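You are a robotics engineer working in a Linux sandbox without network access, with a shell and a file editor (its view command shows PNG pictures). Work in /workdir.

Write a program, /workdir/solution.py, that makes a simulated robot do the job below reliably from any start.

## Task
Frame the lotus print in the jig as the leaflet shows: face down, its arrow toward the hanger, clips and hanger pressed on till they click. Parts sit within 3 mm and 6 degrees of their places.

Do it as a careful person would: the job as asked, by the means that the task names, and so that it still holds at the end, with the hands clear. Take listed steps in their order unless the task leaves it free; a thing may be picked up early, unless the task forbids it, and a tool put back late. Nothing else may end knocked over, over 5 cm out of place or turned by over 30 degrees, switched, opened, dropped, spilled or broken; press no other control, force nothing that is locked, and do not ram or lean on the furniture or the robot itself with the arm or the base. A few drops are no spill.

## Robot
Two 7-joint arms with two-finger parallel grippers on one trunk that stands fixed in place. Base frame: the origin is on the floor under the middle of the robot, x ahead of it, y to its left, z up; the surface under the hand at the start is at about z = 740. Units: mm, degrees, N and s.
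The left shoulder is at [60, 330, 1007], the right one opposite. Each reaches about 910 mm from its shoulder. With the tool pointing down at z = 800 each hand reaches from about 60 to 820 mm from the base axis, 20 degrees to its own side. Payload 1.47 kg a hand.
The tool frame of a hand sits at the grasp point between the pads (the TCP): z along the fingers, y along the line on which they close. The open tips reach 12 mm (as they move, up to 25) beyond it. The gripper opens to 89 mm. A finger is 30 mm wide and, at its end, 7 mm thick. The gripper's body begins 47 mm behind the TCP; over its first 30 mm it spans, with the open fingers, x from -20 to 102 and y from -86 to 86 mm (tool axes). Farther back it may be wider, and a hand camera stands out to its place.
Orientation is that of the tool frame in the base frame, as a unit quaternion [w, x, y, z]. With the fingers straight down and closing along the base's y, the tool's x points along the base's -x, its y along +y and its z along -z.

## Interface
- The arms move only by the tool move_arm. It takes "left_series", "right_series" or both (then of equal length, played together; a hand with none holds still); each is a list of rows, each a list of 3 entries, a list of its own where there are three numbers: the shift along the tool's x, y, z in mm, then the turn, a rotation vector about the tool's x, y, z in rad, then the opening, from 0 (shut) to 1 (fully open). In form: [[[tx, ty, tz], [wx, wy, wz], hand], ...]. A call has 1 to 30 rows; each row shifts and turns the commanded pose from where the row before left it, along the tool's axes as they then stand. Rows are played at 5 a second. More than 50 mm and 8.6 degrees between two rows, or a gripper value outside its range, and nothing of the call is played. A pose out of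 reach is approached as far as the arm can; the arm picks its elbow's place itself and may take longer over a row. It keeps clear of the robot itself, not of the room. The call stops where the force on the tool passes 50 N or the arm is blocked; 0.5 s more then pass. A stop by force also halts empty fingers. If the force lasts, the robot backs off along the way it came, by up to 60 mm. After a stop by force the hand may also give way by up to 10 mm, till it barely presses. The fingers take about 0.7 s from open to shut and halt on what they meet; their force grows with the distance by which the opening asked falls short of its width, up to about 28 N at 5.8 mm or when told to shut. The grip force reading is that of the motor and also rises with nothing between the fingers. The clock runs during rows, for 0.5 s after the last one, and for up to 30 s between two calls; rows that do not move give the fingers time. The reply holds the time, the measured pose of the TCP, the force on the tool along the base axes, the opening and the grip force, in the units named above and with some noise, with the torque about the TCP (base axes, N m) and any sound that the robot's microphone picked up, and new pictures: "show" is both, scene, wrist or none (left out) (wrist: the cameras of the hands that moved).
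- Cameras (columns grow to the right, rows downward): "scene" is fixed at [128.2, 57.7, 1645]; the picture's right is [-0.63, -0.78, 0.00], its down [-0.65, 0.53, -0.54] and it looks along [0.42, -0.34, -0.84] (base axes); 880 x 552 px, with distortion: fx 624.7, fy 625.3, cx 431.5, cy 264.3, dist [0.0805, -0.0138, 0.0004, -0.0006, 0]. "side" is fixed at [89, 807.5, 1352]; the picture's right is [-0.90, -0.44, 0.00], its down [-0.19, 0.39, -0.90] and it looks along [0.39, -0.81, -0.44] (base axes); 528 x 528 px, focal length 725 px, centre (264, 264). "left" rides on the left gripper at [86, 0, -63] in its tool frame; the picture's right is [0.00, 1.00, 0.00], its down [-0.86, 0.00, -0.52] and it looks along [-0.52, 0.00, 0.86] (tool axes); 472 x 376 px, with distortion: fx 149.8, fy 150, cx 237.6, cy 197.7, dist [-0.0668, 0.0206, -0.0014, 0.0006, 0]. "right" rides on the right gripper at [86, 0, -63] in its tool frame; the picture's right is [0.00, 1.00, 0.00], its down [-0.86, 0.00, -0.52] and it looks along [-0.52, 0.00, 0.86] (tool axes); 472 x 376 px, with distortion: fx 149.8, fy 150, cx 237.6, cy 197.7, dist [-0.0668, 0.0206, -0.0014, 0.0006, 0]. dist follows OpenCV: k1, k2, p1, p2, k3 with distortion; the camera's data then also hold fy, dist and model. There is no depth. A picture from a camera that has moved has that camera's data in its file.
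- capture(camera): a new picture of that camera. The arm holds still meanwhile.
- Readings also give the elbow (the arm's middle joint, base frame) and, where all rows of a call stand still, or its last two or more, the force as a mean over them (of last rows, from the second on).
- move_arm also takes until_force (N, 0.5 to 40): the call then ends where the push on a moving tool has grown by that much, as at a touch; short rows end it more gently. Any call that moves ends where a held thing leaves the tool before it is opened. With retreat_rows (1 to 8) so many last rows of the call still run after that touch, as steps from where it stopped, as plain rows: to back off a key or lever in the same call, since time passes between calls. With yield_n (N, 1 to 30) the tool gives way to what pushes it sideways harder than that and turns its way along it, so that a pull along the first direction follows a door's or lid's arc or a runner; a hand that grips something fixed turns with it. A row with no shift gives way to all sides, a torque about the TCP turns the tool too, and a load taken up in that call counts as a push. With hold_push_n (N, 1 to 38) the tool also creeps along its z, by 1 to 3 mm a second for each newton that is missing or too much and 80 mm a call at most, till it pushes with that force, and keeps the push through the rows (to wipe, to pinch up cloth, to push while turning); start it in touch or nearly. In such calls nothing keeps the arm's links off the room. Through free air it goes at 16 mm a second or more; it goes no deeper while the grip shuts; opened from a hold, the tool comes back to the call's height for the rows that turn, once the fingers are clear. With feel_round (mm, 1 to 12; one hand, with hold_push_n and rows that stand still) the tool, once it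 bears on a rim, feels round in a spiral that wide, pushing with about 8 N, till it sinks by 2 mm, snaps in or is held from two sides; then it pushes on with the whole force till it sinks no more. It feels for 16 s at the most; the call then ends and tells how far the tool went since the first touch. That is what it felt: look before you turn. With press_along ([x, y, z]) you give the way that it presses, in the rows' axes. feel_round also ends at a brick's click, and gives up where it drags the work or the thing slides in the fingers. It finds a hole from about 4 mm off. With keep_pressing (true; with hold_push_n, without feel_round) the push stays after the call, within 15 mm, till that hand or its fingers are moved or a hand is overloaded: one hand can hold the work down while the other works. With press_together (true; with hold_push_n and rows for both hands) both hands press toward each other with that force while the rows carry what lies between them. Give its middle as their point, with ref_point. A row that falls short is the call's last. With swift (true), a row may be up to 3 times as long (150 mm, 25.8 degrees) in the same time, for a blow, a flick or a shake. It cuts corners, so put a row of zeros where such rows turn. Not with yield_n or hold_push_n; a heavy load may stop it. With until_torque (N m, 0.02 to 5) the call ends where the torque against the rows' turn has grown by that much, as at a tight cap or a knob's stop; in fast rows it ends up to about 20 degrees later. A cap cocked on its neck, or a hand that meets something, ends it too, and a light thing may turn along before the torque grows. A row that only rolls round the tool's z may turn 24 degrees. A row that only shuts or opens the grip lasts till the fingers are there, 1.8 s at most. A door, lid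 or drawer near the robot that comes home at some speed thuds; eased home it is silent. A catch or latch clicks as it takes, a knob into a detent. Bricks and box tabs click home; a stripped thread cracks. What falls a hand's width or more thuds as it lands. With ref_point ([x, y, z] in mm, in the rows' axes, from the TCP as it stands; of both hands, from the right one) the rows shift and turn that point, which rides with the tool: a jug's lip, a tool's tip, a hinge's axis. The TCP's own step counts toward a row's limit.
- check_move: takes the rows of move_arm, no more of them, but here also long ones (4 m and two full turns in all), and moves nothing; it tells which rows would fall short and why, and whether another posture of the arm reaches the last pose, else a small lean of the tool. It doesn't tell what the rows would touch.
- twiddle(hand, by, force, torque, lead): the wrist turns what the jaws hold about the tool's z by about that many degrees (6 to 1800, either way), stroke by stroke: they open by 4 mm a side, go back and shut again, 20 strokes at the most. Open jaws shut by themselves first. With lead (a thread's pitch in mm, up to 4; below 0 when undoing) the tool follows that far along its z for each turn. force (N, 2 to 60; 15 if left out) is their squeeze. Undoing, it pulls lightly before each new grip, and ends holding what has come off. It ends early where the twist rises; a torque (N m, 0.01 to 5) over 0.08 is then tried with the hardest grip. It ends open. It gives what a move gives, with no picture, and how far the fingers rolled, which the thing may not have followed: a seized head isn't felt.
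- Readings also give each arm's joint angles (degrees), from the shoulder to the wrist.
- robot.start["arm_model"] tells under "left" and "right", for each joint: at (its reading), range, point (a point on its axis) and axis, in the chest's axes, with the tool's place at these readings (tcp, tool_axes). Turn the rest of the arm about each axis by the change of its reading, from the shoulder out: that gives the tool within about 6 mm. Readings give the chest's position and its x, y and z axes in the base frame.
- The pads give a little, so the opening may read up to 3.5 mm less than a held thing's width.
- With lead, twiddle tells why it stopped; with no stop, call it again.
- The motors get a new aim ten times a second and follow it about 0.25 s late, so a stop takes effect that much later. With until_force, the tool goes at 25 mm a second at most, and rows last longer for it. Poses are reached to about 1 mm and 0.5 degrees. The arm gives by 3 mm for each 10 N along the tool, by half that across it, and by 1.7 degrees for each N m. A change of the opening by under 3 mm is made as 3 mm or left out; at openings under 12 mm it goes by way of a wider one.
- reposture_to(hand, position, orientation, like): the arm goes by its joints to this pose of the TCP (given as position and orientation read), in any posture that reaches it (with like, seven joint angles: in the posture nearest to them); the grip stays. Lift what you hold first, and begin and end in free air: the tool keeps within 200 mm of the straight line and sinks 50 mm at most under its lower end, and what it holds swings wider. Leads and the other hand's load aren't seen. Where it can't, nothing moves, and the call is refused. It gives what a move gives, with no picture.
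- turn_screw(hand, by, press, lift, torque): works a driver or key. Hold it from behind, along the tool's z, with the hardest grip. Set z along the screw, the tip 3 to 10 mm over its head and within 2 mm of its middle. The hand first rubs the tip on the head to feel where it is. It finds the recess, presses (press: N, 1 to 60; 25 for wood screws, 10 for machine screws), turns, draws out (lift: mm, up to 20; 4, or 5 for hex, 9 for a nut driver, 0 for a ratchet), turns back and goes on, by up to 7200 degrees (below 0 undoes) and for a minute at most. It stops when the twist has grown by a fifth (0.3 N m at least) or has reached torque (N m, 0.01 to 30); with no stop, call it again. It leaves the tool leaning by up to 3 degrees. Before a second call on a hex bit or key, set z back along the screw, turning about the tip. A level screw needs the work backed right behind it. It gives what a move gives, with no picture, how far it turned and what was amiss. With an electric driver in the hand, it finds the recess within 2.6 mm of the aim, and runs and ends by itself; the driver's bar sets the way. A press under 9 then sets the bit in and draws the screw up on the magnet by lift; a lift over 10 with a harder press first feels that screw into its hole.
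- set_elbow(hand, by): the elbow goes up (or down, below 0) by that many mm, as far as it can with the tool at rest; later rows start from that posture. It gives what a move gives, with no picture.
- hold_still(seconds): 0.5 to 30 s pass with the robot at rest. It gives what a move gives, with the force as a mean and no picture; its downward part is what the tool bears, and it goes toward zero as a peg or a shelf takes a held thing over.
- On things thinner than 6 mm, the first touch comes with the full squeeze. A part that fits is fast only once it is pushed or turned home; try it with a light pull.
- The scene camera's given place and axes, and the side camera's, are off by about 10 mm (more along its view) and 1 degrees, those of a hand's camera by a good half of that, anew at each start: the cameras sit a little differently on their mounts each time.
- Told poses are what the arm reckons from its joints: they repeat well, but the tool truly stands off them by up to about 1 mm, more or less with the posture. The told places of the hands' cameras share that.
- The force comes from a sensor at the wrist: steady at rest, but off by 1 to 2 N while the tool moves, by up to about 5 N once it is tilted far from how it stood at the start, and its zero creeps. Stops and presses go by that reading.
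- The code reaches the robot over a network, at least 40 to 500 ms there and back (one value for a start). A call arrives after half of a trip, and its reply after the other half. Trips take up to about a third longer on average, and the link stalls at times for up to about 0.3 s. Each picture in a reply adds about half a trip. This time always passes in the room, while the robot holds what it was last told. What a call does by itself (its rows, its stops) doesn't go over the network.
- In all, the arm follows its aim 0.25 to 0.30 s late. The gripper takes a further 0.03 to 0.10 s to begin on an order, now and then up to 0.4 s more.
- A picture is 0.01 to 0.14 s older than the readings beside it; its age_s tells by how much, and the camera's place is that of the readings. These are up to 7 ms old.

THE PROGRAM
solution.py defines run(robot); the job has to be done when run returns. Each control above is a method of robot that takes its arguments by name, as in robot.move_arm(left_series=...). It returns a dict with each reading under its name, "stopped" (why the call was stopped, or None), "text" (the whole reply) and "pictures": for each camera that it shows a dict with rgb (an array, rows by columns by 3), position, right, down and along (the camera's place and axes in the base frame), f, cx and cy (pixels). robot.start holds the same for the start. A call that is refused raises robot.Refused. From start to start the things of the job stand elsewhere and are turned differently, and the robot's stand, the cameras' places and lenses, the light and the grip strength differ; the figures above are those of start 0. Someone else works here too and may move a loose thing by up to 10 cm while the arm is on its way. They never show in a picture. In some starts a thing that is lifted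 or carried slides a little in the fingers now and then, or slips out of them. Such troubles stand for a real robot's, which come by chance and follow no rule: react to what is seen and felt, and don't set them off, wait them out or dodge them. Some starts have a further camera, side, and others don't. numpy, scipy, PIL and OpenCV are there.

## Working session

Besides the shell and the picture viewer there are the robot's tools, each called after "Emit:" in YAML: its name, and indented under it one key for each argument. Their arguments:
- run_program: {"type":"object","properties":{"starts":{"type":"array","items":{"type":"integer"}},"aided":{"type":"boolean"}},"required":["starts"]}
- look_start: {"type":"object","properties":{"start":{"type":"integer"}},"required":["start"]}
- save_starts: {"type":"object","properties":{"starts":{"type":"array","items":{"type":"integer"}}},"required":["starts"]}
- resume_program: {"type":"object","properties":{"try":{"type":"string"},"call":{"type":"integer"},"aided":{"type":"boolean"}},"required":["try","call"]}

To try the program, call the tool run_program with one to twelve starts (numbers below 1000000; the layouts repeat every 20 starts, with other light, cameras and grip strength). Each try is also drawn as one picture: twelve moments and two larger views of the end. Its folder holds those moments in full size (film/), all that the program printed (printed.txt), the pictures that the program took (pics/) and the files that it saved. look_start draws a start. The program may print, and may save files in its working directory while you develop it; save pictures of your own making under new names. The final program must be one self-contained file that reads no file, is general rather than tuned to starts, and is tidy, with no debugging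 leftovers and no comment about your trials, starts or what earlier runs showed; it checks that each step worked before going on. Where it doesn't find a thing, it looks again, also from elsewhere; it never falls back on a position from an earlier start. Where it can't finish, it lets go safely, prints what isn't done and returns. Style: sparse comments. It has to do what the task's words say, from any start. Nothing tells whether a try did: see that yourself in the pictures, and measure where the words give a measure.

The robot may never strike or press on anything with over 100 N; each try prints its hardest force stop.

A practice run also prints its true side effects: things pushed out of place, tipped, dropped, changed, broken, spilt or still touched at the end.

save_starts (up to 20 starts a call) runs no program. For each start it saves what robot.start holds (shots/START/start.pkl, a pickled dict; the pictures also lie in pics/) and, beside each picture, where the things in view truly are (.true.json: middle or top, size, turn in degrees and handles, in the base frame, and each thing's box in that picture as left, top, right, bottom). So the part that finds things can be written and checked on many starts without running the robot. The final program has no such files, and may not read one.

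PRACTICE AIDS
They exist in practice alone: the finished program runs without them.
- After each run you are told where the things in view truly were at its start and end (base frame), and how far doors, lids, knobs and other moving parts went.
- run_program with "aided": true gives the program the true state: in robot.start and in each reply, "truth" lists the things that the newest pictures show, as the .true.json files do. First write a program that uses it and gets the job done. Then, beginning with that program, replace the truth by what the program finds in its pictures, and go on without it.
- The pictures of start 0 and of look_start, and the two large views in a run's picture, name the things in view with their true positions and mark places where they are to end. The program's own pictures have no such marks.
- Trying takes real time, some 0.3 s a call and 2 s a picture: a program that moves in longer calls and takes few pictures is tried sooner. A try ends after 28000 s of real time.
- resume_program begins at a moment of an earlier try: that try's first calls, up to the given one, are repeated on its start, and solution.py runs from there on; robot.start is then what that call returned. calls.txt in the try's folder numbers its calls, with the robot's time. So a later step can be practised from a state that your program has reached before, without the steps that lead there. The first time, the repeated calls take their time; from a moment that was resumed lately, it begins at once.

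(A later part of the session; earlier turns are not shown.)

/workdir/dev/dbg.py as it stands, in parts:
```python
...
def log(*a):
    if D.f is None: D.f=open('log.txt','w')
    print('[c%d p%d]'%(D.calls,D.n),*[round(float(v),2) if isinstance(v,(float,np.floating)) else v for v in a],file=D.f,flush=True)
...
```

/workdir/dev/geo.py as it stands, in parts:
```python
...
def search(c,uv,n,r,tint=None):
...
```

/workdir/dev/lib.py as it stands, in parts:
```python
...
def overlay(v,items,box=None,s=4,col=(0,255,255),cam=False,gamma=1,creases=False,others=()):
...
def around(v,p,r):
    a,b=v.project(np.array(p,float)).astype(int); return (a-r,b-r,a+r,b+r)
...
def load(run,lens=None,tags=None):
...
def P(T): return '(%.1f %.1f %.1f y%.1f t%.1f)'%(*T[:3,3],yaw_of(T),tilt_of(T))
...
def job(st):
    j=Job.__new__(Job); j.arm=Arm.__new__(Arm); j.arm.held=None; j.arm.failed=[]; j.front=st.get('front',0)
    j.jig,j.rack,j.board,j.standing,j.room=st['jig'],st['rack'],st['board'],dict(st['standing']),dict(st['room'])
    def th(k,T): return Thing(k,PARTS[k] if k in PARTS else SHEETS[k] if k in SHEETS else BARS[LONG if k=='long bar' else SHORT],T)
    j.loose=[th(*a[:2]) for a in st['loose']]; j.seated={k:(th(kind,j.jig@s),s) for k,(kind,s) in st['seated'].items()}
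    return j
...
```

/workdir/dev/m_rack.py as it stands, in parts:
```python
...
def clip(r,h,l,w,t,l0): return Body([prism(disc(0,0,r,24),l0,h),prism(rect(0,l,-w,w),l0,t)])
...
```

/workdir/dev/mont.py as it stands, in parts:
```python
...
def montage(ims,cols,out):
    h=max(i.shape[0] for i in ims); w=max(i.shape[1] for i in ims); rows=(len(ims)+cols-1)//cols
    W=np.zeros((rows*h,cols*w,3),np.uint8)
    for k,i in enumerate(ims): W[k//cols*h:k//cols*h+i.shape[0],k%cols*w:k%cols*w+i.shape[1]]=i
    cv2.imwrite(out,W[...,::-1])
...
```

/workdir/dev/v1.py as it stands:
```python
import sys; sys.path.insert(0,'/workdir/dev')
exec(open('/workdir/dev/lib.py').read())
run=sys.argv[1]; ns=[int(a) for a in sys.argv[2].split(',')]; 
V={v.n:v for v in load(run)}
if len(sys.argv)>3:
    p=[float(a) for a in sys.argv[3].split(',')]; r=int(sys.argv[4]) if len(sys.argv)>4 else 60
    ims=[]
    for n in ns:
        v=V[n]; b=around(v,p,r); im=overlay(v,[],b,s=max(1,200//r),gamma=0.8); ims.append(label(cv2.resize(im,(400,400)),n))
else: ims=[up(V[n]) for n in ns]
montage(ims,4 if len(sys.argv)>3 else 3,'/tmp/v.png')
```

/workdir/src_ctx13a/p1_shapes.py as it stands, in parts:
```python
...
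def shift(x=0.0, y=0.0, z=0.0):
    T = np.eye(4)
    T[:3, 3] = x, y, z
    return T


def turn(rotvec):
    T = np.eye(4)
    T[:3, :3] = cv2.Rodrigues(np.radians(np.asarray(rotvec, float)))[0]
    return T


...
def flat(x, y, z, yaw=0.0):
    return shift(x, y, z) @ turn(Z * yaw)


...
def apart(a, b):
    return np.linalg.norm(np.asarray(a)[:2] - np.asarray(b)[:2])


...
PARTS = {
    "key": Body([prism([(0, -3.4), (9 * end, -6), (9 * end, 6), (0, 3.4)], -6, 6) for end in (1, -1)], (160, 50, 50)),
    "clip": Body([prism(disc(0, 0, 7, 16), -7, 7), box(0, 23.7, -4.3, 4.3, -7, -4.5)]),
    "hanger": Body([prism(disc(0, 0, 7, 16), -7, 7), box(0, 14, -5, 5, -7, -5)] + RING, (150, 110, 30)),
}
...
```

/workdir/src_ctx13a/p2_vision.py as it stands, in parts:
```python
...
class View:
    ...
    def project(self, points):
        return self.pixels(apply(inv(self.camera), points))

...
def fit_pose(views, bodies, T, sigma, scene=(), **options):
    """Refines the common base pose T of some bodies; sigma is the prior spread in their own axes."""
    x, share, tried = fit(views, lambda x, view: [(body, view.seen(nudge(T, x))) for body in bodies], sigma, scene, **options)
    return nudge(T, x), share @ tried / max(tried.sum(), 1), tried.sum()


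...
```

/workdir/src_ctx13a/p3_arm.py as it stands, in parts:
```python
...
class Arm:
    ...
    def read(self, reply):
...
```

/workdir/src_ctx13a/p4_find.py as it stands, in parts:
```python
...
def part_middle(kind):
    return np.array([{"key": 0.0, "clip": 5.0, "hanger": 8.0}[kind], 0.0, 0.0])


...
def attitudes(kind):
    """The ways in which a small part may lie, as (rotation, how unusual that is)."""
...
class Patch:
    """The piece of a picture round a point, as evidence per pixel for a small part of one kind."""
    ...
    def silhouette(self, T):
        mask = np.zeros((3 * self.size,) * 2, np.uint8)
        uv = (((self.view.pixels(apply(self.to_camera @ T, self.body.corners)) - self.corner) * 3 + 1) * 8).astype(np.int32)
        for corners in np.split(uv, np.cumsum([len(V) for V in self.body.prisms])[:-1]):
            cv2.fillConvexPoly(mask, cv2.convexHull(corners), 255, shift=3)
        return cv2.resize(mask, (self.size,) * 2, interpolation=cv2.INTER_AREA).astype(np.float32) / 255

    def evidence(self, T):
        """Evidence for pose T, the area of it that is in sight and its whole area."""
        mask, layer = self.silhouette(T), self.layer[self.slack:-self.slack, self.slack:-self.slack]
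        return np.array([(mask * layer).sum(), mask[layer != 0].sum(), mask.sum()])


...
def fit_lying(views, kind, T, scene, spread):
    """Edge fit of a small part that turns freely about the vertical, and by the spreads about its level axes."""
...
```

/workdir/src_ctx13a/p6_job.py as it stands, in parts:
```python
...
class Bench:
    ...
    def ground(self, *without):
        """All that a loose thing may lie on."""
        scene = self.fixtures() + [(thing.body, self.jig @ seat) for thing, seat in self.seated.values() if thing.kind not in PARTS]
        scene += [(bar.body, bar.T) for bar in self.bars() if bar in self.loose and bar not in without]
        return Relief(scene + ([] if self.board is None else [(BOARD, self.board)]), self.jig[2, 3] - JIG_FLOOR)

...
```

View /tmp/v.png

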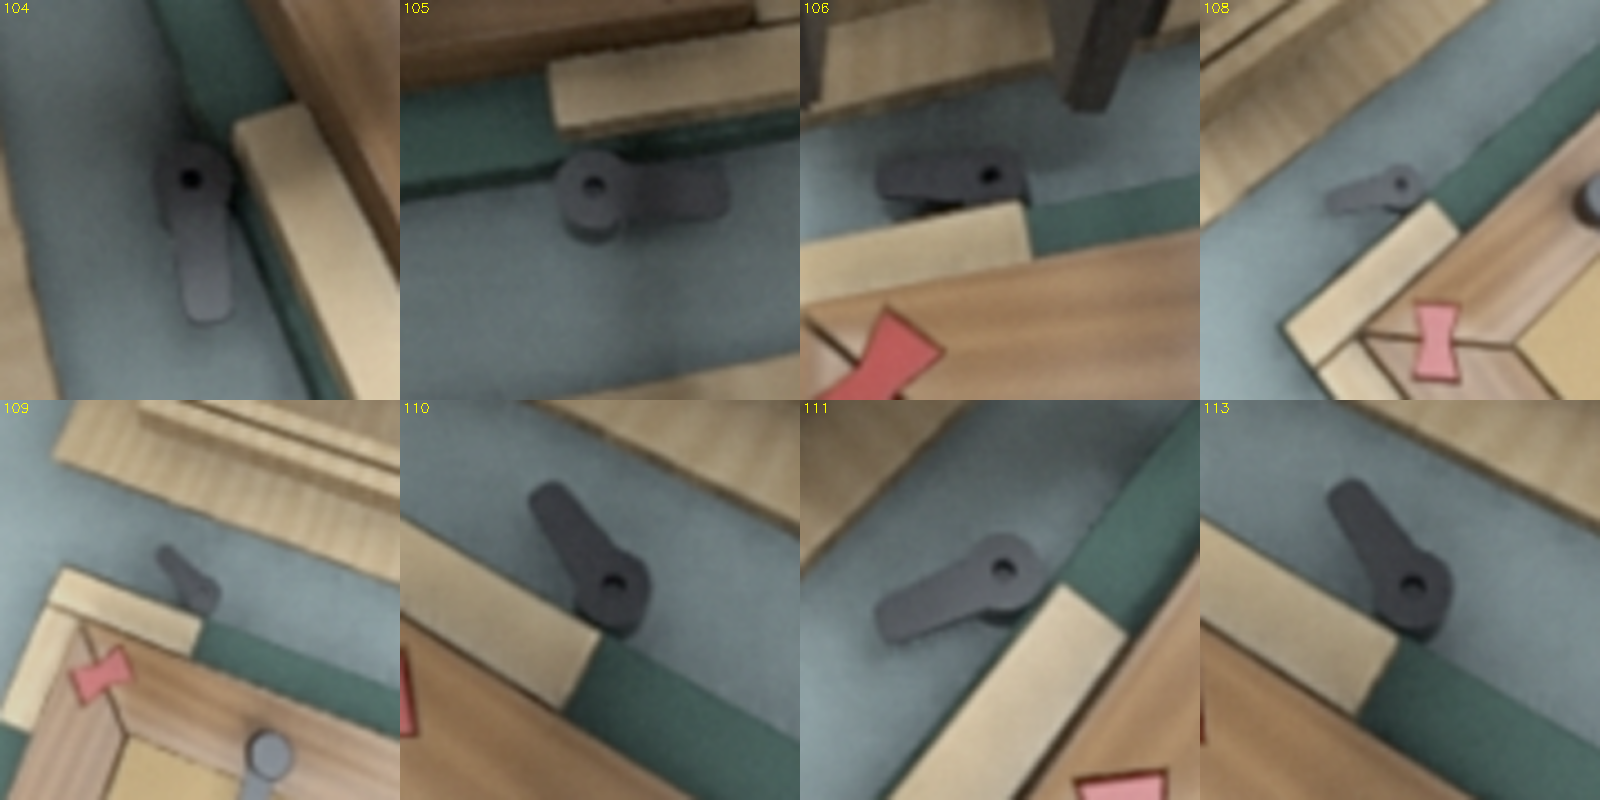

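```bash
cd /workdir && grep -n "^def \|^class \|^[A-Z_]* =" src/p4_find.py && sed -n '/^def part_middle/,/^def find_pin/p' src/p4_find.py | head -190; cat dev/lib.py
```

```text
3:def ramp(value, low, high):
7:def top_view(views, colour_test, points, scene=(), unseen=0.0):
11:def rough_mount(views):
24:def rough_jig(views, scene=()):
38:def nearby(T, reach):
43:def fit_camera_and_jig(views):
69:def fit_jig(views, jig, scene, radii):
73:def is_bar(a, b, light):
77:def bar_outline(half):
81:def fit_bar(views, body, T, scene=(), radii=(5, 3, 2, 1.5, 1.2)):
85:def find_bars(views, jig, halves):
111:def bar_foot(body, rim=0):
117:def refit_bar(views, body, T, scene, tilts=True):
129:def settle_bar(views, body, T, ground, scene):
141:def fallen_bar_poses(views, bar, ground, scene, seats=()):
157:def pin_contrast(views, T):
167:def find_pin(view, foot, scene):
181:def find_pocket(view, T, scene):
189:def likeliest_spot(centre, dabs, bottom):
201:def sheet_pose(rack, name, slid=0.0):
205:def fit_rack(views, rack, sheets, scene=(), radii=(7, 5, 3, 2, 1.5, 1.2)):
218:def room_behind(views, rack, name, scene):
225:def table_front(views, rack):
232:def find_rack(views, jig, sheets):
248:SHEET_LOOKS = {"pane": ((128, 148, 156), (128, 148, 156), 0.48), "mount": ((200, 200, 170), (118, 108, 83), 1),
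252:def sheet_evidence(views, name, poses, reach, scene):
276:def find_sheet(views, name, starts, scene):
291:def find_in_slot(views, name, rack, scene):
301:def shows_arrow(views, T, scene=()):
308:def is_clip(a, b, light):
315:LOOKS = {"key": lambda a, b, light: ramp(a - 0.6 * np.maximum(b, 0), 0.15, 0.45), "clip": is_clip,
317:LEAST_SURE = {"key": 0.25, "clip": 0.55, "hanger": 0.2}
320:def part_middle(kind):
324:def spot_parts(views, kind, points, scene):
342:def attitudes(kind):
356:class Patch:
391:def find_part(views, kind, point, scene, ground):
432:def fit_lying(views, kind, T, scene, spread):
def part_middle(kind):
    return np.array([{"key": 0.0, "clip": 5.0, "hanger": 8.0}[kind], 0.0, 0.0])


def spot_parts(views, kind, points, scene):
    """Places on the ground points where the views agree on this kind's colour, as (strength, point), best first."""
    layers = []
    for view in views:
        weight = np.linalg.norm(points - view.camera[:3, 3], axis=-1) ** -1.5 * 200 ** 1.5
        layers.append((view.sample(LOOKS[kind](*chroma(view.image)), points, scene), weight))
    total = sum(np.nan_to_num(layer) * weight for layer, weight in layers)
    layer = (total / (0.15 + sum(np.isfinite(layer) * weight for layer, weight in layers))).astype(np.float32)
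    step = np.linalg.norm(points[1, 0, :2] - points[0, 0, :2])
    layer = cv2.GaussianBlur(layer, (0, 0), 3 / step) - 0.6 * cv2.GaussianBlur(layer, (0, 0), 12 / step)
    found = []
    while len(found) < 8 and layer.max() > 0.15:
        at = np.unravel_index(layer.argmax(), layer.shape)
        found.append((float(layer[at]), points[at]))
        layer[np.linalg.norm((points - points[at])[..., :2], axis=-1) < (13 if kind == "key" else 19)] = 0
    return found


def attitudes(kind):
    """The ways in which a small part may lie, as (rotation, how unusual that is)."""
    if kind == "key":
        level = [(0, 0), (90, 0), (0, 90)]
        tipped = [(30, 0), (60, 0)] + [(roll, 25) for roll in range(0, 180, 30)] + [(roll, 55) for roll in range(0, 180, 45)]
    else:
        level = [(0, 0), (180, 0), (90, 0), (-90, 0)]
        tipped = [(0, 22), (0, -22), (180, 35), (180, -25), (0, -75), (0, 75)]
        tipped += [(side * roll, pitch) for side in (1, -1) for roll, pitch in ((90, 28), (90, -28), (45, 0), (135, 0))]
    return [(turn(Z * yaw) @ turn(Y * pitch) @ turn(X * roll), odd)
            for odd, ways in ((0, level), (1, tipped)) for roll, pitch in ways
            for yaw in range(0, 180 if kind == "key" and not odd else 360, 20 if odd else 12)]


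class Patch:
    """The piece of a picture round a point, as evidence per pixel for a small part of one kind."""

    def __init__(self, view, kind, point, scene):
        self.view, self.body = view, PARTS[kind]
        distance = np.linalg.norm(point - view.camera[:3, 3])
        self.size = int(np.ptp(view.project(point + 26 * np.r_[np.eye(3), -np.eye(3)]), axis=0).max()) + 1
        self.slack = self.size // 4
        self.corner = view.project(point).round() - self.size // 2
        uv = self.corner + np.stack(np.meshgrid(*[np.arange(-self.slack, self.size + self.slack)] * 2), -1)
        a, b, light = chroma(view.image)
        feature = {"key": a, "clip": -light, "hanger": b}[kind]
        slope = np.array(np.gradient(feature))
        slope /= np.sqrt((slope ** 2).sum(0) + 0.05 ** 2)
        layer = 2 * LOOKS[kind](a, b, light) - 1 - 3 * (np.gradient(slope[0], axis=0) + np.gradient(slope[1], axis=1))
        layer = cv2.remap(np.where(view.blind(2), 0, layer).astype(np.float32), *uv.astype(np.float32).transpose(2, 0, 1), cv2.INTER_NEAREST)
        rays = view.rays(uv[::2, ::2])
        hidden = np.min([body.depth(view.seen(T), rays) for body, T in scene] + [np.full(len(rays), np.inf)], 0) < distance - 10
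        hidden = cv2.resize(hidden.reshape(len(uv[::2]), -1).astype(np.uint8), layer.shape, interpolation=cv2.INTER_NEAREST)
        self.layer = layer * (cv2.dilate(hidden, np.ones((3, 3))) == 0)
        self.to_camera = inv(view.camera)

    def silhouette(self, T):
        mask = np.zeros((3 * self.size,) * 2, np.uint8)
        uv = (((self.view.pixels(apply(self.to_camera @ T, self.body.corners)) - self.corner) * 3 + 1) * 8).astype(np.int32)
        for corners in np.split(uv, np.cumsum([len(V) for V in self.body.prisms])[:-1]):
            cv2.fillConvexPoly(mask, cv2.convexHull(corners), 255, shift=3)
        return cv2.resize(mask, (self.size,) * 2, interpolation=cv2.INTER_AREA).astype(np.float32) / 255

    def evidence(self, T):
        """Evidence for pose T, the area of it that is in sight and its whole area."""
        mask, layer = self.silhouette(T), self.layer[self.slack:-self.slack, self.slack:-self.slack]
        return np.array([(mask * layer).sum(), mask[layer != 0].sum(), mask.sum()])


def find_part(views, kind, point, scene, ground):
    """Pose of a small part near a point, and how sure that is (about 1 at best)."""
    views = [view for view in views if view.shows(point, scene)]
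    views = sorted(views, key=lambda view: np.linalg.norm(view.camera[:3, 3] - point))[:4]
    patches = [Patch(view, kind, point, scene) for view in views]
    if not patches:
        return None, 0.0
    across = np.arange(-11, 11.1)
    shifts = np.array(list(itertools.product(across, across, (-4.5, -1.5, 1.5, 4.5)))).reshape(len(across), -1, 3)
    moved = [(view.project(point + shifts) - view.project(point) + patch.slack).astype(np.float32) for view, patch in zip(views, patches)]
    tries = []
    for R, odd in attitudes(kind):
        T = shift(*point) @ R @ shift(*-part_middle(kind))
        score = sum(cv2.remap(cv2.matchTemplate(patch.layer, patch.silhouette(T), cv2.TM_CCORR), uv[..., 0], uv[..., 1], cv2.INTER_LINEAR)
                    for patch, uv in zip(patches, moved))
        tries.append((score.max() * (1 - 0.01 * odd), odd, shift(*shifts.reshape(-1, 3)[score.argmax()]) @ T))
    tries.sort(key=lambda item: -item[0])
    results = []
    for _, odd, T in [item for item in tries if item[1]][:5] + [item for item in tries if not item[1]][:4]:
        for spread in (10, 10), (0.01, 8 if kind != "key" and abs(T[2, 2]) < 0.5 else 0.01):
            U = fit_lying(views, kind, T, scene, spread)
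            evidence, shown, area = np.array([patch.evidence(U) for patch in patches]).T
            points, weight = apply(U, WIRES[kind]), shown / (area + 1)
            gap = min((points[:, 2] - ground.height(points, 1)).min(), 8)
            usual = not odd and spread[0] < 1
            sure = np.clip(evidence / (shown + 1), -1, 1.3) @ weight / (weight.sum() + 0.5)
            # Blur rounds the outline of a key on its side till it looks like the waisted one.
            favour = 0.03 * usual * (3 if kind == "key" and abs(U[2, 1]) > 0.9 else 1) - 0.03 * np.clip(gap - 1.5, 0, 6)
            results.append((evidence.sum() * (1 + favour), sure, usual, U))
            if odd:
                break
    _, sure, usual, T = max(results, key=lambda item: item[0])
    middle, points = T[:3, 3], apply(T, WIRES[kind])
    gap = points[:, 2].min() - ground.height(middle)
    drop = gap if -3.7 < gap < (7 if usual else 3.7) else min(points[:, 2].min() - ground.height(points).min(), 1)
    sight = middle - np.mean([view.camera[:3, 3] for view in views], 0)
    T = shift(*-sight / sight[2] * drop) @ T
    log('part', kind, P(T), sure, gap)  #dbg
    return T, sure


def fit_lying(views, kind, T, scene, spread):
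    """Edge fit of a small part that turns freely about the vertical, and by the spreads about its level axes."""
    level = flat(*T[:3, 3], yaw_of(T))

    def place(x):
        return nudge(level, x) @ inv(level) @ T

    x, _, _ = fit(views, lambda x, view: [(PARTS[kind], view.seen(place(x)))], [3, 3, 3, *spread, 12], scene, (3, 2, 1.5), 2)
    return place(x)
import glob,pickle,sys,time,json,os
for _f in sorted(glob.glob('/workdir/src/p*.py')): exec(compile(open(_f).read(),_f,'exec'))
from mont import montage,crop
np.set_printoptions(suppress=True,linewidth=170,precision=2)
def overlay(v,items,box=None,s=4,col=(0,255,255),cam=False,gamma=1,creases=False,others=()):
    items=items if cam else [(b,v.seen(T)) for b,T in items]
    oth=[(b,v.seen(T)) for b,T in others]
    pts=[v.outline(b,T,items[:i]+items[i+1:]+oth,1.2,creases)[1] for i,(b,T) in enumerate(items)]
    pts=np.concatenate(pts) if pts else np.zeros((0,2))
    x0,y0,x1,y1=box if box is not None else (0,0,472,376)
    x0=min(max(x0,0),460);y0=min(max(y0,0),366); x1=max(x1,x0+5); y1=max(y1,y0+5)
    im=cv2.resize((255*(v.image.clip(0,255)/255.)**gamma).astype(np.uint8)[y0:y1,x0:x1],None,fx=s,fy=s,interpolation=cv2.INTER_CUBIC)
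    for a,b in (pts-[x0,y0]+0.5)*s-0.5:
        if 0<=b<im.shape[0]-1 and 0<=a<im.shape[1]-1: im[int(round(b)),int(round(a))]=col
    return np.ascontiguousarray(im[::-1,::-1])
def around(v,p,r):
    a,b=v.project(np.array(p,float)).astype(int); return (a-r,b-r,a+r,b+r)
def label(im,t,y=12):
    im=np.ascontiguousarray(im); cv2.putText(im,str(t),(2,y),0,0.45,(255,255,0),1); return im
def load(run,lens=None,tags=None):
    lens0=lens; lens=lens or newlens(); out=[]
    for f in sorted(glob.glob(glob.glob('/workdir/runs/'+run)[0]+'/views/*.pkl')):
        p,w,tag,truth,*more=pickle.load(open(f,'rb'))
        if tags and not tag.startswith(tuple(tags)): continue
        v=View(p,more[0] if more else None,w,lens)
        if not more: v.reading=v.told@inv(shift(-1.9,0,3.7)@MOUNT if run.endswith('t13') else MOUNT)
        v.state=more[1] if len(more)>1 else None
        if v.state: v.lens=v.state['lens'] if lens0 is None else lens; tag=tag+'/'.join(v.state['stack'][-5:-1])
        v.tag=tag; v.truth=truth; v.n=int(os.path.basename(f)[:3]); out.append(v)
    return out
def up(v,s=1): return label(crop(v.rgb,(0,0,472,376),s),'%d %s'%(v.n,v.tag))
def P(T): return '(%.1f %.1f %.1f y%.1f t%.1f)'%(*T[:3,3],yaw_of(T),tilt_of(T))
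def log(*a): print(*[round(float(v),2) if isinstance(v,(float,np.floating)) else v for v in a])
def tr(v,n): return [t for t in v.truth if n in t['name']]
cv2.setNumThreads(1)
def newlens(): return {'told':MOUNT.copy(),'mount':MOUNT,'gain':np.ones(3,np.float32)}
def scatter(sets,xr,yr,n=420,step=(0.2,0.2)):
    im=np.full((n,n,3),255,np.uint8); px=lambda x:int((x-xr[0])/(xr[1]-xr[0])*n); py=lambda y:int(n-(y-yr[0])/(yr[1]-yr[0])*n)
    for x in np.arange(xr[0],xr[1],step[0]): cv2.line(im,(px(x),0),(px(x),n),(220,)*3); cv2.putText(im,'%.3g'%round(x,3),(px(x),n-3),0,0.35,(0,0,0))
    for y in np.arange(yr[0],yr[1],step[1]): cv2.line(im,(0,py(y)),(n,py(y)),(220,)*3); cv2.putText(im,'%.3g'%round(y,3),(0,py(y)),0,0.35,(0,0,0))
    for Q,col in sets:
        for x,y in Q:
            if 0<=px(x)<n and 0<=py(y)<n: im[py(y),px(x)]=col
    return im
def job(st):
    j=Job.__new__(Job); j.arm=Arm.__new__(Arm); j.arm.held=None; j.arm.failed=[]; j.front=st.get('front',0)
    j.jig,j.rack,j.board,j.standing,j.room=st['jig'],st['rack'],st['board'],dict(st['standing']),dict(st['room'])
    def th(k,T): return Thing(k,PARTS[k] if k in PARTS else SHEETS[k] if k in SHEETS else BARS[LONG if k=='long bar' else SHORT],T)
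    j.loose=[th(*a[:2]) for a in st['loose']]; j.seated={k:(th(kind,j.jig@s),s) for k,(kind,s) in st['seated'].items()}
    return j
def TT(v,*names):
    T=v.truth['things'] if isinstance(v.truth,dict) else v.truth
    return [(t['name'],t['centre'],t['yaw'],t['tilt']) for t in T if any(n in t['name'] for n in names)]
```

```bash
cd /workdir && cat > dev/t97.py <<'E'
import sys; sys.path.insert(0,'/workdir/dev')
exec(open('/workdir/dev/lib.py').read())
V={v.n:v for v in load('026_start93')}
views=[V[104],V[105]]
j=job(V[104].state)
print([(t.kind,P(t.T)) for t in j.loose], P(j.jig), P(j.rack))
part=[t for t in j.loose if t.kind=='clip'][0]
scene=j.scene(part); g=j.ground()
ims=[]
cands=[flat(539.5,-357.5,747,-5)@turn(X*180), flat(546.3,-357.6,746.9,-5)@turn(X*90)]
patches=[Patch(v,'clip',part.middle,scene) for v in views]
for T in cands:
    U=fit_lying(views,'clip',T,scene,(0.01,0.01))
    print(P(U),[p.evidence(U) for p in patches],[p.evidence(T) for p in patches])
    for v in views+[V[106]]:
        ims.append(cv2.resize(overlay(v,[(PARTS['clip'],U)],around(v,(545,-358,748),40),s=5,gamma=0.7),(400,400)))
for p in patches:
    ims.append(cv2.resize(np.dstack([np.clip(p.layer[::-1,::-1]*80+128,0,255).astype(np.uint8)]*3),(400,400)))
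montage(ims,3,'/tmp/v.png')
E
python3 dev/t97.py; sed -n 308,318p src/p4_find.py
```

```text
[('hanger', '(450.4 -653.7 749.1 y54.1 t24.4)'), ('clip', '(542.5 -357.2 746.9 y-13.7 t180.0)')] (457.2 -240.0 751.9 y-0.0 t0.0) (456.6 -514.7 747.9 y-0.1 t0.0)
(541.7 -358.5 747.9 y-9.6 t180.0) [array([229.99, 574.66, 574.66], dtype=float32), array([486.93, 579.33, 579.33], dtype=float32)] [array([279.97, 558.  , 558.  ], dtype=float32), array([322.72, 565.11, 565.11], dtype=float32)]
(547.4 -358.6 747.9 y-5.2 t90.0) [array([192.5 , 465.56, 465.56], dtype=float32), array([380.67, 491.11, 491.11], dtype=float32)] [array([247.74, 464.11, 464.11], dtype=float32), array([378.88, 484.67, 484.67], dtype=float32)]
def is_clip(a, b, light):
    """Black, or grey where it mirrors the lamp, and darker than what is round it."""
    darker = cv2.morphologyEx(light, cv2.MORPH_BLACKHAT, np.ones((31, 31)))
    black = ramp(darker, 0.12, 0.4) * ramp(-light, -4.75, -4.35) * ramp(a, -0.15, -0.1) * ramp(-a - b, -0.5, -0.25)
    return np.maximum(black, ramp(darker, 0.08, 0.22) * ramp(-abs(a + 0.03), -0.07, -0.04) * ramp(-b, -0.05, 0))


LOOKS = {"key": lambda a, b, light: ramp(a - 0.6 * np.maximum(b, 0), 0.15, 0.45), "clip": is_clip,
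         "hanger": lambda a, b, light: ramp(b - 0.6 * a, 0.3, 0.6) * ramp(b - 1.8 * a, -0.05, 0.1)}
LEAST_SURE = {"key": 0.25, "clip": 0.55, "hanger": 0.2}
```

View /tmp/v.png

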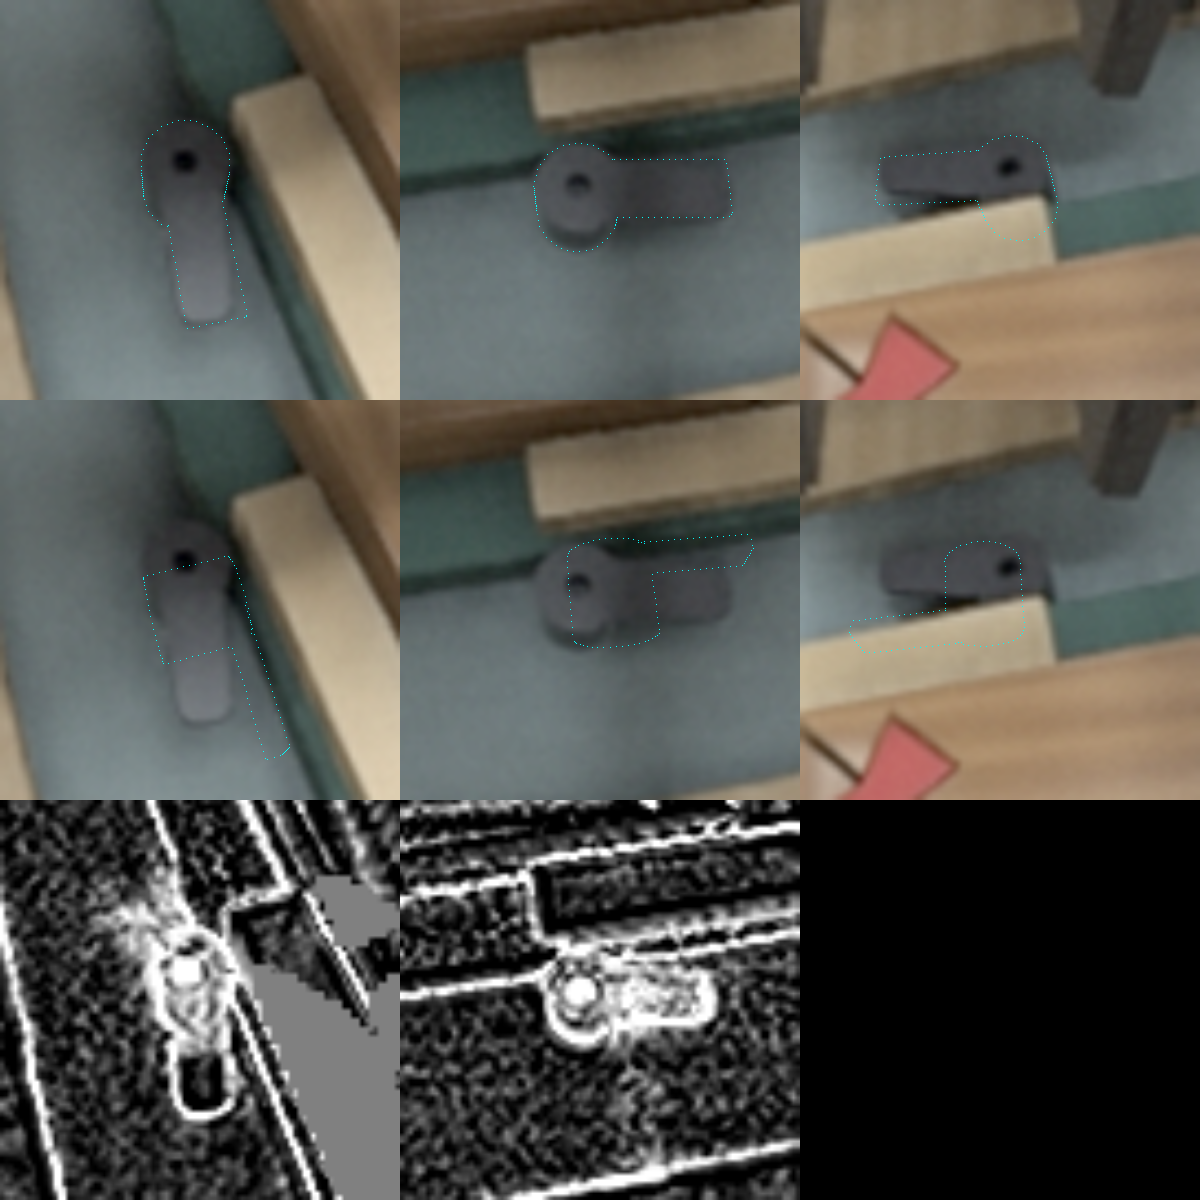

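```bash
cd /workdir && cat > dev/t98.py <<'E'
import sys; sys.path.insert(0,'/workdir/dev')
exec(open('/workdir/dev/lib.py').read())
V={v.n:v for v in load('026_start93')}
views=[V[104],V[105]]
j=job(V[104].state)
part=[t for t in j.loose if t.kind=='clip'][0]
scene=j.scene(part); ground=j.ground(); kind='clip'; point=part.middle
patches = [Patch(view, kind, point, scene) for view in views]
across = np.arange(-11, 11.1)
shifts = np.array(list(itertools.product(across, across, (-4.5, -1.5, 1.5, 4.5)))).reshape(len(across), -1, 3)
moved = [(view.project(point + shifts) - view.project(point) + patch.slack).astype(np.float32) for view, patch in zip(views, patches)]
tries = []
for R, odd in attitudes(kind):
    T = shift(*point) @ R @ shift(*-part_middle(kind))
    score = sum(cv2.remap(cv2.matchTemplate(patch.layer, patch.silhouette(T), cv2.TM_CCORR), uv[..., 0], uv[..., 1], cv2.INTER_LINEAR) for patch, uv in zip(patches, moved))
    tries.append((score.max() * (1 - 0.01 * odd), odd, shift(*shifts.reshape(-1, 3)[score.argmax()]) @ T))
tries.sort(key=lambda item: -item[0])
for s,odd,T in [item for item in tries if item[1]][:5] + [item for item in tries if not item[1]][:8]:
    for spread in (10,10),(0.01,0.01):
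        U=fit_lying(views,kind,T,scene,spread)
        print(round(s),odd,P(T),P(U),np.array([p.evidence(U) for p in patches]).sum(0))
        if odd: break
E
python3 dev/t98.py
```

```text
869 1 (541.1 -356.0 752.5 y-20.0 t135.0) (541.6 -355.6 753.3 y-19.7 t136.1) [ 853.25 1296.87 1301.54]
859 1 (541.8 -357.7 749.5 y0.0 t135.0) (542.1 -356.1 749.8 y-7.5 t141.7) [ 795.95 1243.35 1243.35]
827 1 (541.8 -358.7 752.5 y0.0 t45.0) (541.5 -357.9 753.3 y-4.7 t30.3) [ 942.93 1309.76 1309.76]
825 1 (541.3 -356.8 750.4 y-40.0 t155.0) (542.0 -358.7 752.5 y-37.6 t151.0) [ 858.46 1131.75 1131.75]
819 1 (542.1 -358.4 752.5 y20.0 t45.0) (541.5 -358.2 752.2 y22.6 t49.1) [ 855.26 1152.65 1152.65]
809 0 (541.9 -357.7 752.5 y-12.0 t90.0) (542.1 -357.9 752.3 y-13.7 t93.3) [ 784.62 1009.13 1009.13]
809 0 (541.9 -357.7 752.5 y-12.0 t90.0) (542.0 -358.2 751.9 y-12.5 t90.0) [758.18 966.22 966.22]
798 0 (541.8 -358.7 752.5 y0.0 t90.0) (542.0 -357.0 749.7 y-3.4 t102.1) [ 900.12 1101.35 1101.35]
798 0 (541.8 -358.7 752.5 y0.0 t90.0) (542.1 -358.0 751.6 y-2.5 t90.0) [858.16 983.77 983.77]
790 0 (541.2 -357.7 752.5 y-24.0 t180.0) (541.7 -358.5 748.9 y-15.3 t177.9) [ 772.33 1168.88 1168.88]
790 0 (541.2 -357.7 752.5 y-24.0 t180.0) (541.7 -358.4 752.3 y-20.4 t180.0) [ 835.35 1230.45 1230.45]
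759 0 (541.9 -358.7 752.5 y-12.0 t0.0) (541.5 -358.5 752.2 y-7.8 t6.3) [ 892.37 1228.89 1228.89]
759 0 (541.9 -358.7 752.5 y-12.0 t0.0) (541.7 -358.5 748.2 y-5.3 t0.0) [ 693.72 1110.89 1110.89]
748 0 (540.9 -359.7 752.5 y-12.0 t180.0) (541.7 -358.4 748.0 y-13.9 t178.3) [ 759.6  1147.35 1147.35]
748 0 (540.9 -359.7 752.5 y-12.0 t180.0) (541.8 -358.5 748.2 y-14.1 t180.0) [ 763.1  1159.01 1159.01]
748 0 (545.7 -357.7 752.5 y-168.0 t90.0) (547.2 -357.6 751.7 y-168.3 t87.9) [ 774.   1038.   1038.67]
748 0 (545.7 -357.7 752.5 y-168.0 t90.0) (547.2 -357.7 752.1 y-168.4 t90.0) [ 765.43 1015.77 1016.22]
745 0 (540.7 -356.8 752.5 y-36.0 t180.0) (541.3 -358.3 752.3 y-30.2 t173.1) [ 855.91 1229.53 1229.53]
745 0 (540.7 -356.8 752.5 y-36.0 t180.0) (540.1 -357.9 752.3 y-32.8 t180.0) [ 727.24 1221.55 1221.55]
739 0 (546.8 -359.7 752.5 y180.0 t90.0) (548.0 -359.2 753.6 y-179.9 t92.2) [760.91 997.22 997.22]
739 0 (546.8 -359.7 752.5 y180.0 t90.0) (547.6 -358.5 750.2 y-178.4 t90.0) [716.23 983.78 983.78]
```

```bash
cd /workdir && cat > dev/t99.py <<'E'
import glob,re,collections
import numpy as np
rows=[]
for f in sorted(glob.glob('/workdir/runs/02[0-6]_start*/log.txt')+glob.glob('/workdir/runs/01[5-9]_start*/log.txt')):
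    L=open(f).read().splitlines()
    for i,l in enumerate(L):
        m=re.match(r'\[(c\d+) p\d+\] pinch (\w+) \((.*?)\) \((.*)\) ',l)
        if m:
            s=[float(x.split(')')[1].split()[0]) for x in L[max(i-3,0):i] if x.startswith('['+m[1]+' ') and ' part ' in x]
            nxt='\n'.join(L[i+1:i+24]); nxt=nxt.split(' pinch ')[0]
            t=re.search(r'take \w+ (\S+) (\S+)',nxt)
            e=re.search(r'Lost: (.*)',nxt)
            bad=e[1] if e and ('missed' in e[1] or 'way' in e[1] or 'not where' in e[1]) else ''
            rows.append((m[2],max(s) if s else -1,bad,f.split('/')[3],m[1],m[3],t and (t[1],t[2])))
for k in ('key','clip','hanger'):
    R=[r for r in rows if r[0]==k]
    print(k,len(R),np.percentile([r[1] for r in R],[2,5,10,25,50,75]).round(2))
    for r in R:
        if r[2] or r[1]<(0.68 if k=='clip' else 0.45): print('   ',r[1:])
E
python3 dev/t99.py; sed -n '/^def fit(/,/^def fit_pose/p' src/p2_vision.py
```

```text
def fit(views, model, sigma, scene=(), radii=(3, 2, 1.5, 1.2), spacing=2.5, start=None, passive=0, tinted=True):
    """Moves parameters x, from zero, till the bodies model(x, view) (camera frame) lie on the pictures' edges.

    Returns x and, for each body, the share of its outline that lies on an edge and the number of points tried.
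    A model that holds the gripper itself ends with passive bodies, which only hide others.
    """
    sigma = np.asarray(sigma, float)
    x = np.zeros(len(sigma)) if start is None else np.array(start, float)
    images = [view.image for view in views]
    for radius in radii:
        matches, tried = [], 0
        for view, image in zip(views, images):
            bodies = model(x, view)
            fixed = [(body, view.seen(T)) for body, T in scene] + ([] if passive else view.gripper())
            counts = np.zeros(len(bodies))
            for i, (body, T) in enumerate(bodies[:len(bodies) - passive]):
                points, uv, normals = view.outline(body, T, bodies[:i] + bodies[i + 1:] + fixed, spacing)
                counts[i] = len(points)
                if len(points):
                    offset, strength = find_edges(image, uv, normals, radius, body.tint if tinted else None)
                    ok = strength > 3
                    matches.append((view, i, points[ok], (uv + offset[:, None] * normals)[ok], normals[ok]))
            tried = tried + counts
        if not matches:
            return x, np.zeros(len(tried)), tried

        def misfit(x):
            placed = {id(view): model(x, view) for view in views}
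            return np.concatenate([((view.pixels(apply(placed[id(view)][i][1], points)) - uv) * normals).sum(1)
                                   for view, i, points, uv, normals in matches])

        r = misfit(x)
        J = np.array([(misfit(x + d) - r) / 0.01 for d in np.eye(len(x)) * 0.01]).T
        step = np.zeros(len(x))
        for scale in (radius, radius / 2) + (max(0.3, radius / 5),) * 6:
            weight = 1 / (1 + ((r + J @ step) / scale) ** 2) / 0.5 ** 2
            step = -np.linalg.solve(J.T * weight @ J + np.diag(sigma ** -2), J.T * weight @ r + x / sigma ** 2)
        x = x + step
    owner = np.concatenate([np.full(len(m[2]), m[1]) for m in matches])
    return x, np.bincount(owner, abs(r + J @ step) < 0.7, len(tried)) / np.maximum(tried, 1), tried


def fit_pose(views, bodies, T, sigma, scene=(), **options):Traceback (most recent call last):
  File "/workdir/dev/t99.py", line 9, in <module>
    s=[float(x.split(')')[1].split()[0]) for x in L[max(i-3,0):i] if x.startswith('['+m[1]+' ') and ' part ' in x]
       ~~~~~^^^^^^^^^^^^^^^^^^^^^^^^^^^^
ValueError: could not convert string to float: '[1.23'
```

```bash
cd /workdir && sed -i "s/+glob.glob('\/workdir\/runs\/01\[5-9\]_start\*\/log.txt')//; s/and ' part ' in x\]/and '] part ' in x]/" dev/t99.py && python3 dev/t99.py
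```

```text
Traceback (most recent call last):
  File "/workdir/dev/t99.py", line 9, in <module>
    s=[float(x.split(')')[1].split()[0]) for x in L[max(i-3,0):i] if x.startswith('['+m[1]+' ') and '] part ' in x]
       ~~~~~^^^^^^^^^^^^^^^^^^^^^^^^^^^^
ValueError: could not convert string to float: '[1.23'
```

```bash
cd /workdir && sed -i "s/s=\[float(x.split(')')\[1\].split()\[0\]) for x/s=[float(x.split()[-2]) for x/" dev/t99.py && grep -h "\] part .*\[1.23" runs/02*/log.txt | head -3; sed -i "s/02\[0-6\]_start/02[2-6]_start/" dev/t99.py; python3 dev/t99.py
```

```text
[c64 p32] part key (476.9 -372.0 748.2 y-126.4 t90.0) [1.23 1.32] 1.59
[c433 p82] part clip (551.7 -577.7 754.2 y11.4 t0.0) [1.23 1.43 1.26 1.21] 0.24
[c137 p53] part clip (386.5 -431.1 747.3 y0.5 t0.0) [1.23 0.79 1.79 1.38] 0.58
key 133 [0.89 0.92 0.93 0.96 1.   1.02]
    (1.02, 'the key was missed by the fingers', '022_start78', 'c121', '390.9 -458.1 753.8 y22.2 t0.0', ('12', '0.0'))
    (0.97, 'the key was missed by the fingers', '026_start91', 'c190', '521.9 30.2 754.1 y-18.2 t7.8', ('12', '0.0'))
clip 99 [0.79 0.84 0.91 0.96 1.   1.04]
    (0.94, 'the clip was missed by the fingers', '022_start72', 'c460', '426.0 -23.0 772.7 y-67.3 t38.4', ('14', '0.0'))
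    (0.71, 'the clip was missed by the fingers', '022_start84', 'c376', '584.0 -409.3 757.2 y176.1 t6.7', ('14', '0.0'))
    (1.03, 'the clip was missed by the fingers', '026_start87', 'c394', '437.7 27.7 753.0 y-110.4 t180.0', ('14', '18.4'))
    (0.59, 'the clip was missed by the fingers', '026_start93', 'c420', '546.3 -357.6 746.9 y-4.8 t89.4', ('30.7', '0.0'))
hanger 25 [0.58 0.64 0.68 0.74 0.78 0.83]
```

```bash
cd /workdir && grep -n "c376 " runs/022_start84/log.txt | head -4; grep -n "c376 " -A40 runs/022_start84/log.txt | grep "part clip" | head; cat > dev/t98.py <<'E'
import sys; sys.path.insert(0,'/workdir/dev')
exec(open('/workdir/dev/lib.py').read())
V={v.n:v for v in load(sys.argv[1])}
ns=[int(a) for a in sys.argv[2].split(',')]
views=[V[n] for n in ns]
j=job(views[0].state); kind=sys.argv[3]; p=np.array([float(a) for a in sys.argv[4].split(',')])
part=min([t for t in j.loose if t.kind==kind],key=lambda t:apart(t.middle,p))
scene=j.scene(part); ground=j.ground(); point=part.middle
print('prior',P(part.T))
patches = [Patch(view, kind, point, scene) for view in views]
across = np.arange(-11, 11.1)
shifts = np.array(list(itertools.product(across, across, (-4.5, -1.5, 1.5, 4.5)))).reshape(len(across), -1, 3)
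moved = [(view.project(point + shifts) - view.project(point) + patch.slack).astype(np.float32) for view, patch in zip(views, patches)]
tries = []
for R, odd in attitudes(kind):
    T = shift(*point) @ R @ shift(*-part_middle(kind))
    score = sum(cv2.remap(cv2.matchTemplate(patch.layer, patch.silhouette(T), cv2.TM_CCORR), uv[..., 0], uv[..., 1], cv2.INTER_LINEAR) for patch, uv in zip(patches, moved))
    tries.append((score.max() * (1 - 0.01 * odd), odd, shift(*shifts.reshape(-1, 3)[score.argmax()]) @ T))
tries.sort(key=lambda item: -item[0])
for s,odd,T in [item for item in tries if item[1]][:5] + [item for item in tries if not item[1]][:4]+[(0,0,part.T)]:
    for spread in (10,10),(0.01,0.01):
        U=fit_lying(views,kind,T,scene,spread)
        _,share,_=fit_pose(views,[PARTS[kind]],U,[.01]*6,scene,radii=(1.5,),spacing=2)
        print(round(s),odd,P(T),P(U),np.array([p.evidence(U) for p in patches]).sum(0),round(share,2))
        if odd: break
E
python3 dev/t98.py 026_start93 104,105 clip 542,-357,748
```

```text
231:[c376 p97] part clip (584.0 -409.3 757.2 y176.1 t6.7) 0.71 -0.27
232:[c376 p97] part clip (584.3 -409.8 755.1 y171.4 t0.0) 0.65 1.12
233:[c376 p97] part clip (581.2 -410.9 763.9 y164.7 t128.8) 0.68 -4.79
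234:[c376 p97] pinch clip (584.0 -409.3 757.2 y176.1 t6.7) (14, 22, True) 102.0 [  5.68 -23.92   0.  ] [13.    0.   28.63]
231:[c376 p97] part clip (584.0 -409.3 757.2 y176.1 t6.7) 0.71 -0.27
232:[c376 p97] part clip (584.3 -409.8 755.1 y171.4 t0.0) 0.65 1.12
233:[c376 p97] part clip (581.2 -410.9 763.9 y164.7 t128.8) 0.68 -4.79
253-[c384 p101] part clip (584.3 -406.3 755.1 y158.7 t0.0) 1.11 -0.18
254-[c386 p103] part clip (584.3 -406.7 755.1 y158.5 t0.0) 1.01 0.24
prior (542.5 -357.2 746.9 y-13.7 t180.0)
869 1 (541.1 -356.0 752.5 y-20.0 t135.0) (541.6 -355.6 753.3 y-19.7 t136.1) [ 853.25 1296.87 1301.54] 0.45
859 1 (541.8 -357.7 749.5 y0.0 t135.0) (542.1 -356.1 749.8 y-7.5 t141.7) [ 795.95 1243.35 1243.35] 0.59
827 1 (541.8 -358.7 752.5 y0.0 t45.0) (541.5 -357.9 753.3 y-4.7 t30.3) [ 942.93 1309.76 1309.76] 0.45
825 1 (541.3 -356.8 750.4 y-40.0 t155.0) (542.0 -358.7 752.5 y-37.6 t151.0) [ 858.46 1131.75 1131.75] 0.47
819 1 (542.1 -358.4 752.5 y20.0 t45.0) (541.5 -358.2 752.2 y22.6 t49.1) [ 855.26 1152.65 1152.65] 0.44
809 0 (541.9 -357.7 752.5 y-12.0 t90.0) (542.1 -357.9 752.3 y-13.7 t93.3) [ 784.62 1009.13 1009.13] 0.5
809 0 (541.9 -357.7 752.5 y-12.0 t90.0) (542.0 -358.2 751.9 y-12.5 t90.0) [758.18 966.22 966.22] 0.51
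798 0 (541.8 -358.7 752.5 y0.0 t90.0) (542.0 -357.0 749.7 y-3.4 t102.1) [ 900.12 1101.35 1101.35] 0.53
798 0 (541.8 -358.7 752.5 y0.0 t90.0) (542.1 -358.0 751.6 y-2.5 t90.0) [858.16 983.77 983.77] 0.45
790 0 (541.2 -357.7 752.5 y-24.0 t180.0) (541.7 -358.5 748.9 y-15.3 t177.9) [ 772.33 1168.88 1168.88] 0.78
790 0 (541.2 -357.7 752.5 y-24.0 t180.0) (541.7 -358.4 752.3 y-20.4 t180.0) [ 835.35 1230.45 1230.45] 0.53
759 0 (541.9 -358.7 752.5 y-12.0 t0.0) (541.5 -358.5 752.2 y-7.8 t6.3) [ 892.37 1228.89 1228.89] 0.6
759 0 (541.9 -358.7 752.5 y-12.0 t0.0) (541.7 -358.5 748.2 y-5.3 t0.0) [ 693.72 1110.89 1110.89] 0.68
0 0 (542.5 -357.2 746.9 y-13.7 t180.0) (541.7 -358.3 747.7 y-11.7 t177.8) [ 736.9  1142.34 1142.34] 0.67
0 0 (542.5 -357.2 746.9 y-13.7 t180.0) (541.7 -358.4 747.8 y-11.5 t180.0) [ 737.25 1151.67 1151.67] 0.68
```

```bash
cd /workdir && python3 dev/t98.py 022_start84 95,96 clip 584,-409,757; python3 dev/v1.py 022_start84 95,96,97,99,100 584,-408,757 45; python3 - <<'E'
import sys; sys.path.insert(0,'/workdir/dev')
exec(open('/workdir/dev/lib.py').read())
for v in load('022_start84')[92:104]: print(v.n,v.tag)
E
```

```text
prior (583.9 -409.6 755.1 y172.9 t0.0)
679 1 (584.7 -409.3 758.3 y180.0 t145.0) (585.0 -408.6 753.8 y174.7 t152.2) [688.68 948.11 948.11] 0.57
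653 1 (582.8 -407.7 753.3 y-160.0 t155.0) (583.9 -408.2 751.9 y-156.9 t159.0) [ 662.33 1013.45 1014.79] 0.41
643 1 (583.2 -408.3 760.3 y180.0 t22.0) (584.0 -409.2 757.0 y176.1 t6.7) [793.47 897.12 897.12] 0.58
643 1 (584.2 -409.3 756.6 y180.0 t22.0) (582.3 -408.7 753.4 y-178.7 t28.8) [582.8  970.79 970.79] 0.52
640 1 (584.3 -410.0 758.5 y160.0 t45.0) (584.2 -408.6 752.5 y165.5 t34.1) [686.01 957.11 961.33] 0.49
781 0 (584.6 -409.3 758.5 y180.0 t0.0) (583.9 -408.9 754.9 y175.9 t5.6) [763.08 878.44 878.44] 0.68
781 0 (584.6 -409.3 758.5 y180.0 t0.0) (584.5 -410.0 756.2 y171.6 t0.0) [749.1  918.34 918.34] 0.61
686 0 (584.5 -411.3 758.5 y168.0 t0.0) (584.6 -410.1 756.0 y170.4 t2.1) [731.89 929.65 929.76] 0.58
686 0 (584.5 -411.3 758.5 y168.0 t0.0) (584.5 -410.2 756.0 y170.5 t0.0) [727.37 916.23 916.23] 0.55
662 0 (585.5 -409.2 758.5 y-168.0 t180.0) (584.0 -408.9 755.8 y-165.9 t172.4) [ 641.42 1002.46 1002.46] 0.54
662 0 (585.5 -409.2 758.5 y-168.0 t180.0) (584.4 -410.0 757.6 y-168.1 t180.0) [ 619.45 1064.66 1064.66] 0.48
623 0 (585.1 -408.2 758.5 y-156.0 t90.0) (585.2 -409.2 756.9 y-161.9 t97.1) [619.18 818.23 818.23] 0.4
623 0 (585.1 -408.2 758.5 y-156.0 t90.0) (585.3 -409.5 756.2 y-161.9 t90.0) [613.3  884.45 884.45] 0.36
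0 0 (583.9 -409.6 755.1 y172.9 t0.0) (583.6 -409.8 754.9 y169.6 t2.3) [713.06 899.68 900.24] 0.61
0 0 (583.9 -409.6 755.1 y172.9 t0.0) (583.5 -409.6 754.6 y171.2 t0.0) [723.05 895.67 895.67] 0.6
92 start_part/aim_part/travel/_play2
93 sight_part/see/travel/_play2
94 sight_part/see/travel/_play2
95 fetch/inspect/travel/_play2
96 fetch/inspect/travel/_play2
97 start_part/fetch/travel/_play2
98 look_round/see/travel/_play2
99 look_round/see/travel/_play2
100 look_round/see/travel/_play2
101 fetch/inspect/travel/_play2
102 fetch/inspect/travel/_play2
103 start_part/fetch/travel/_play2
```

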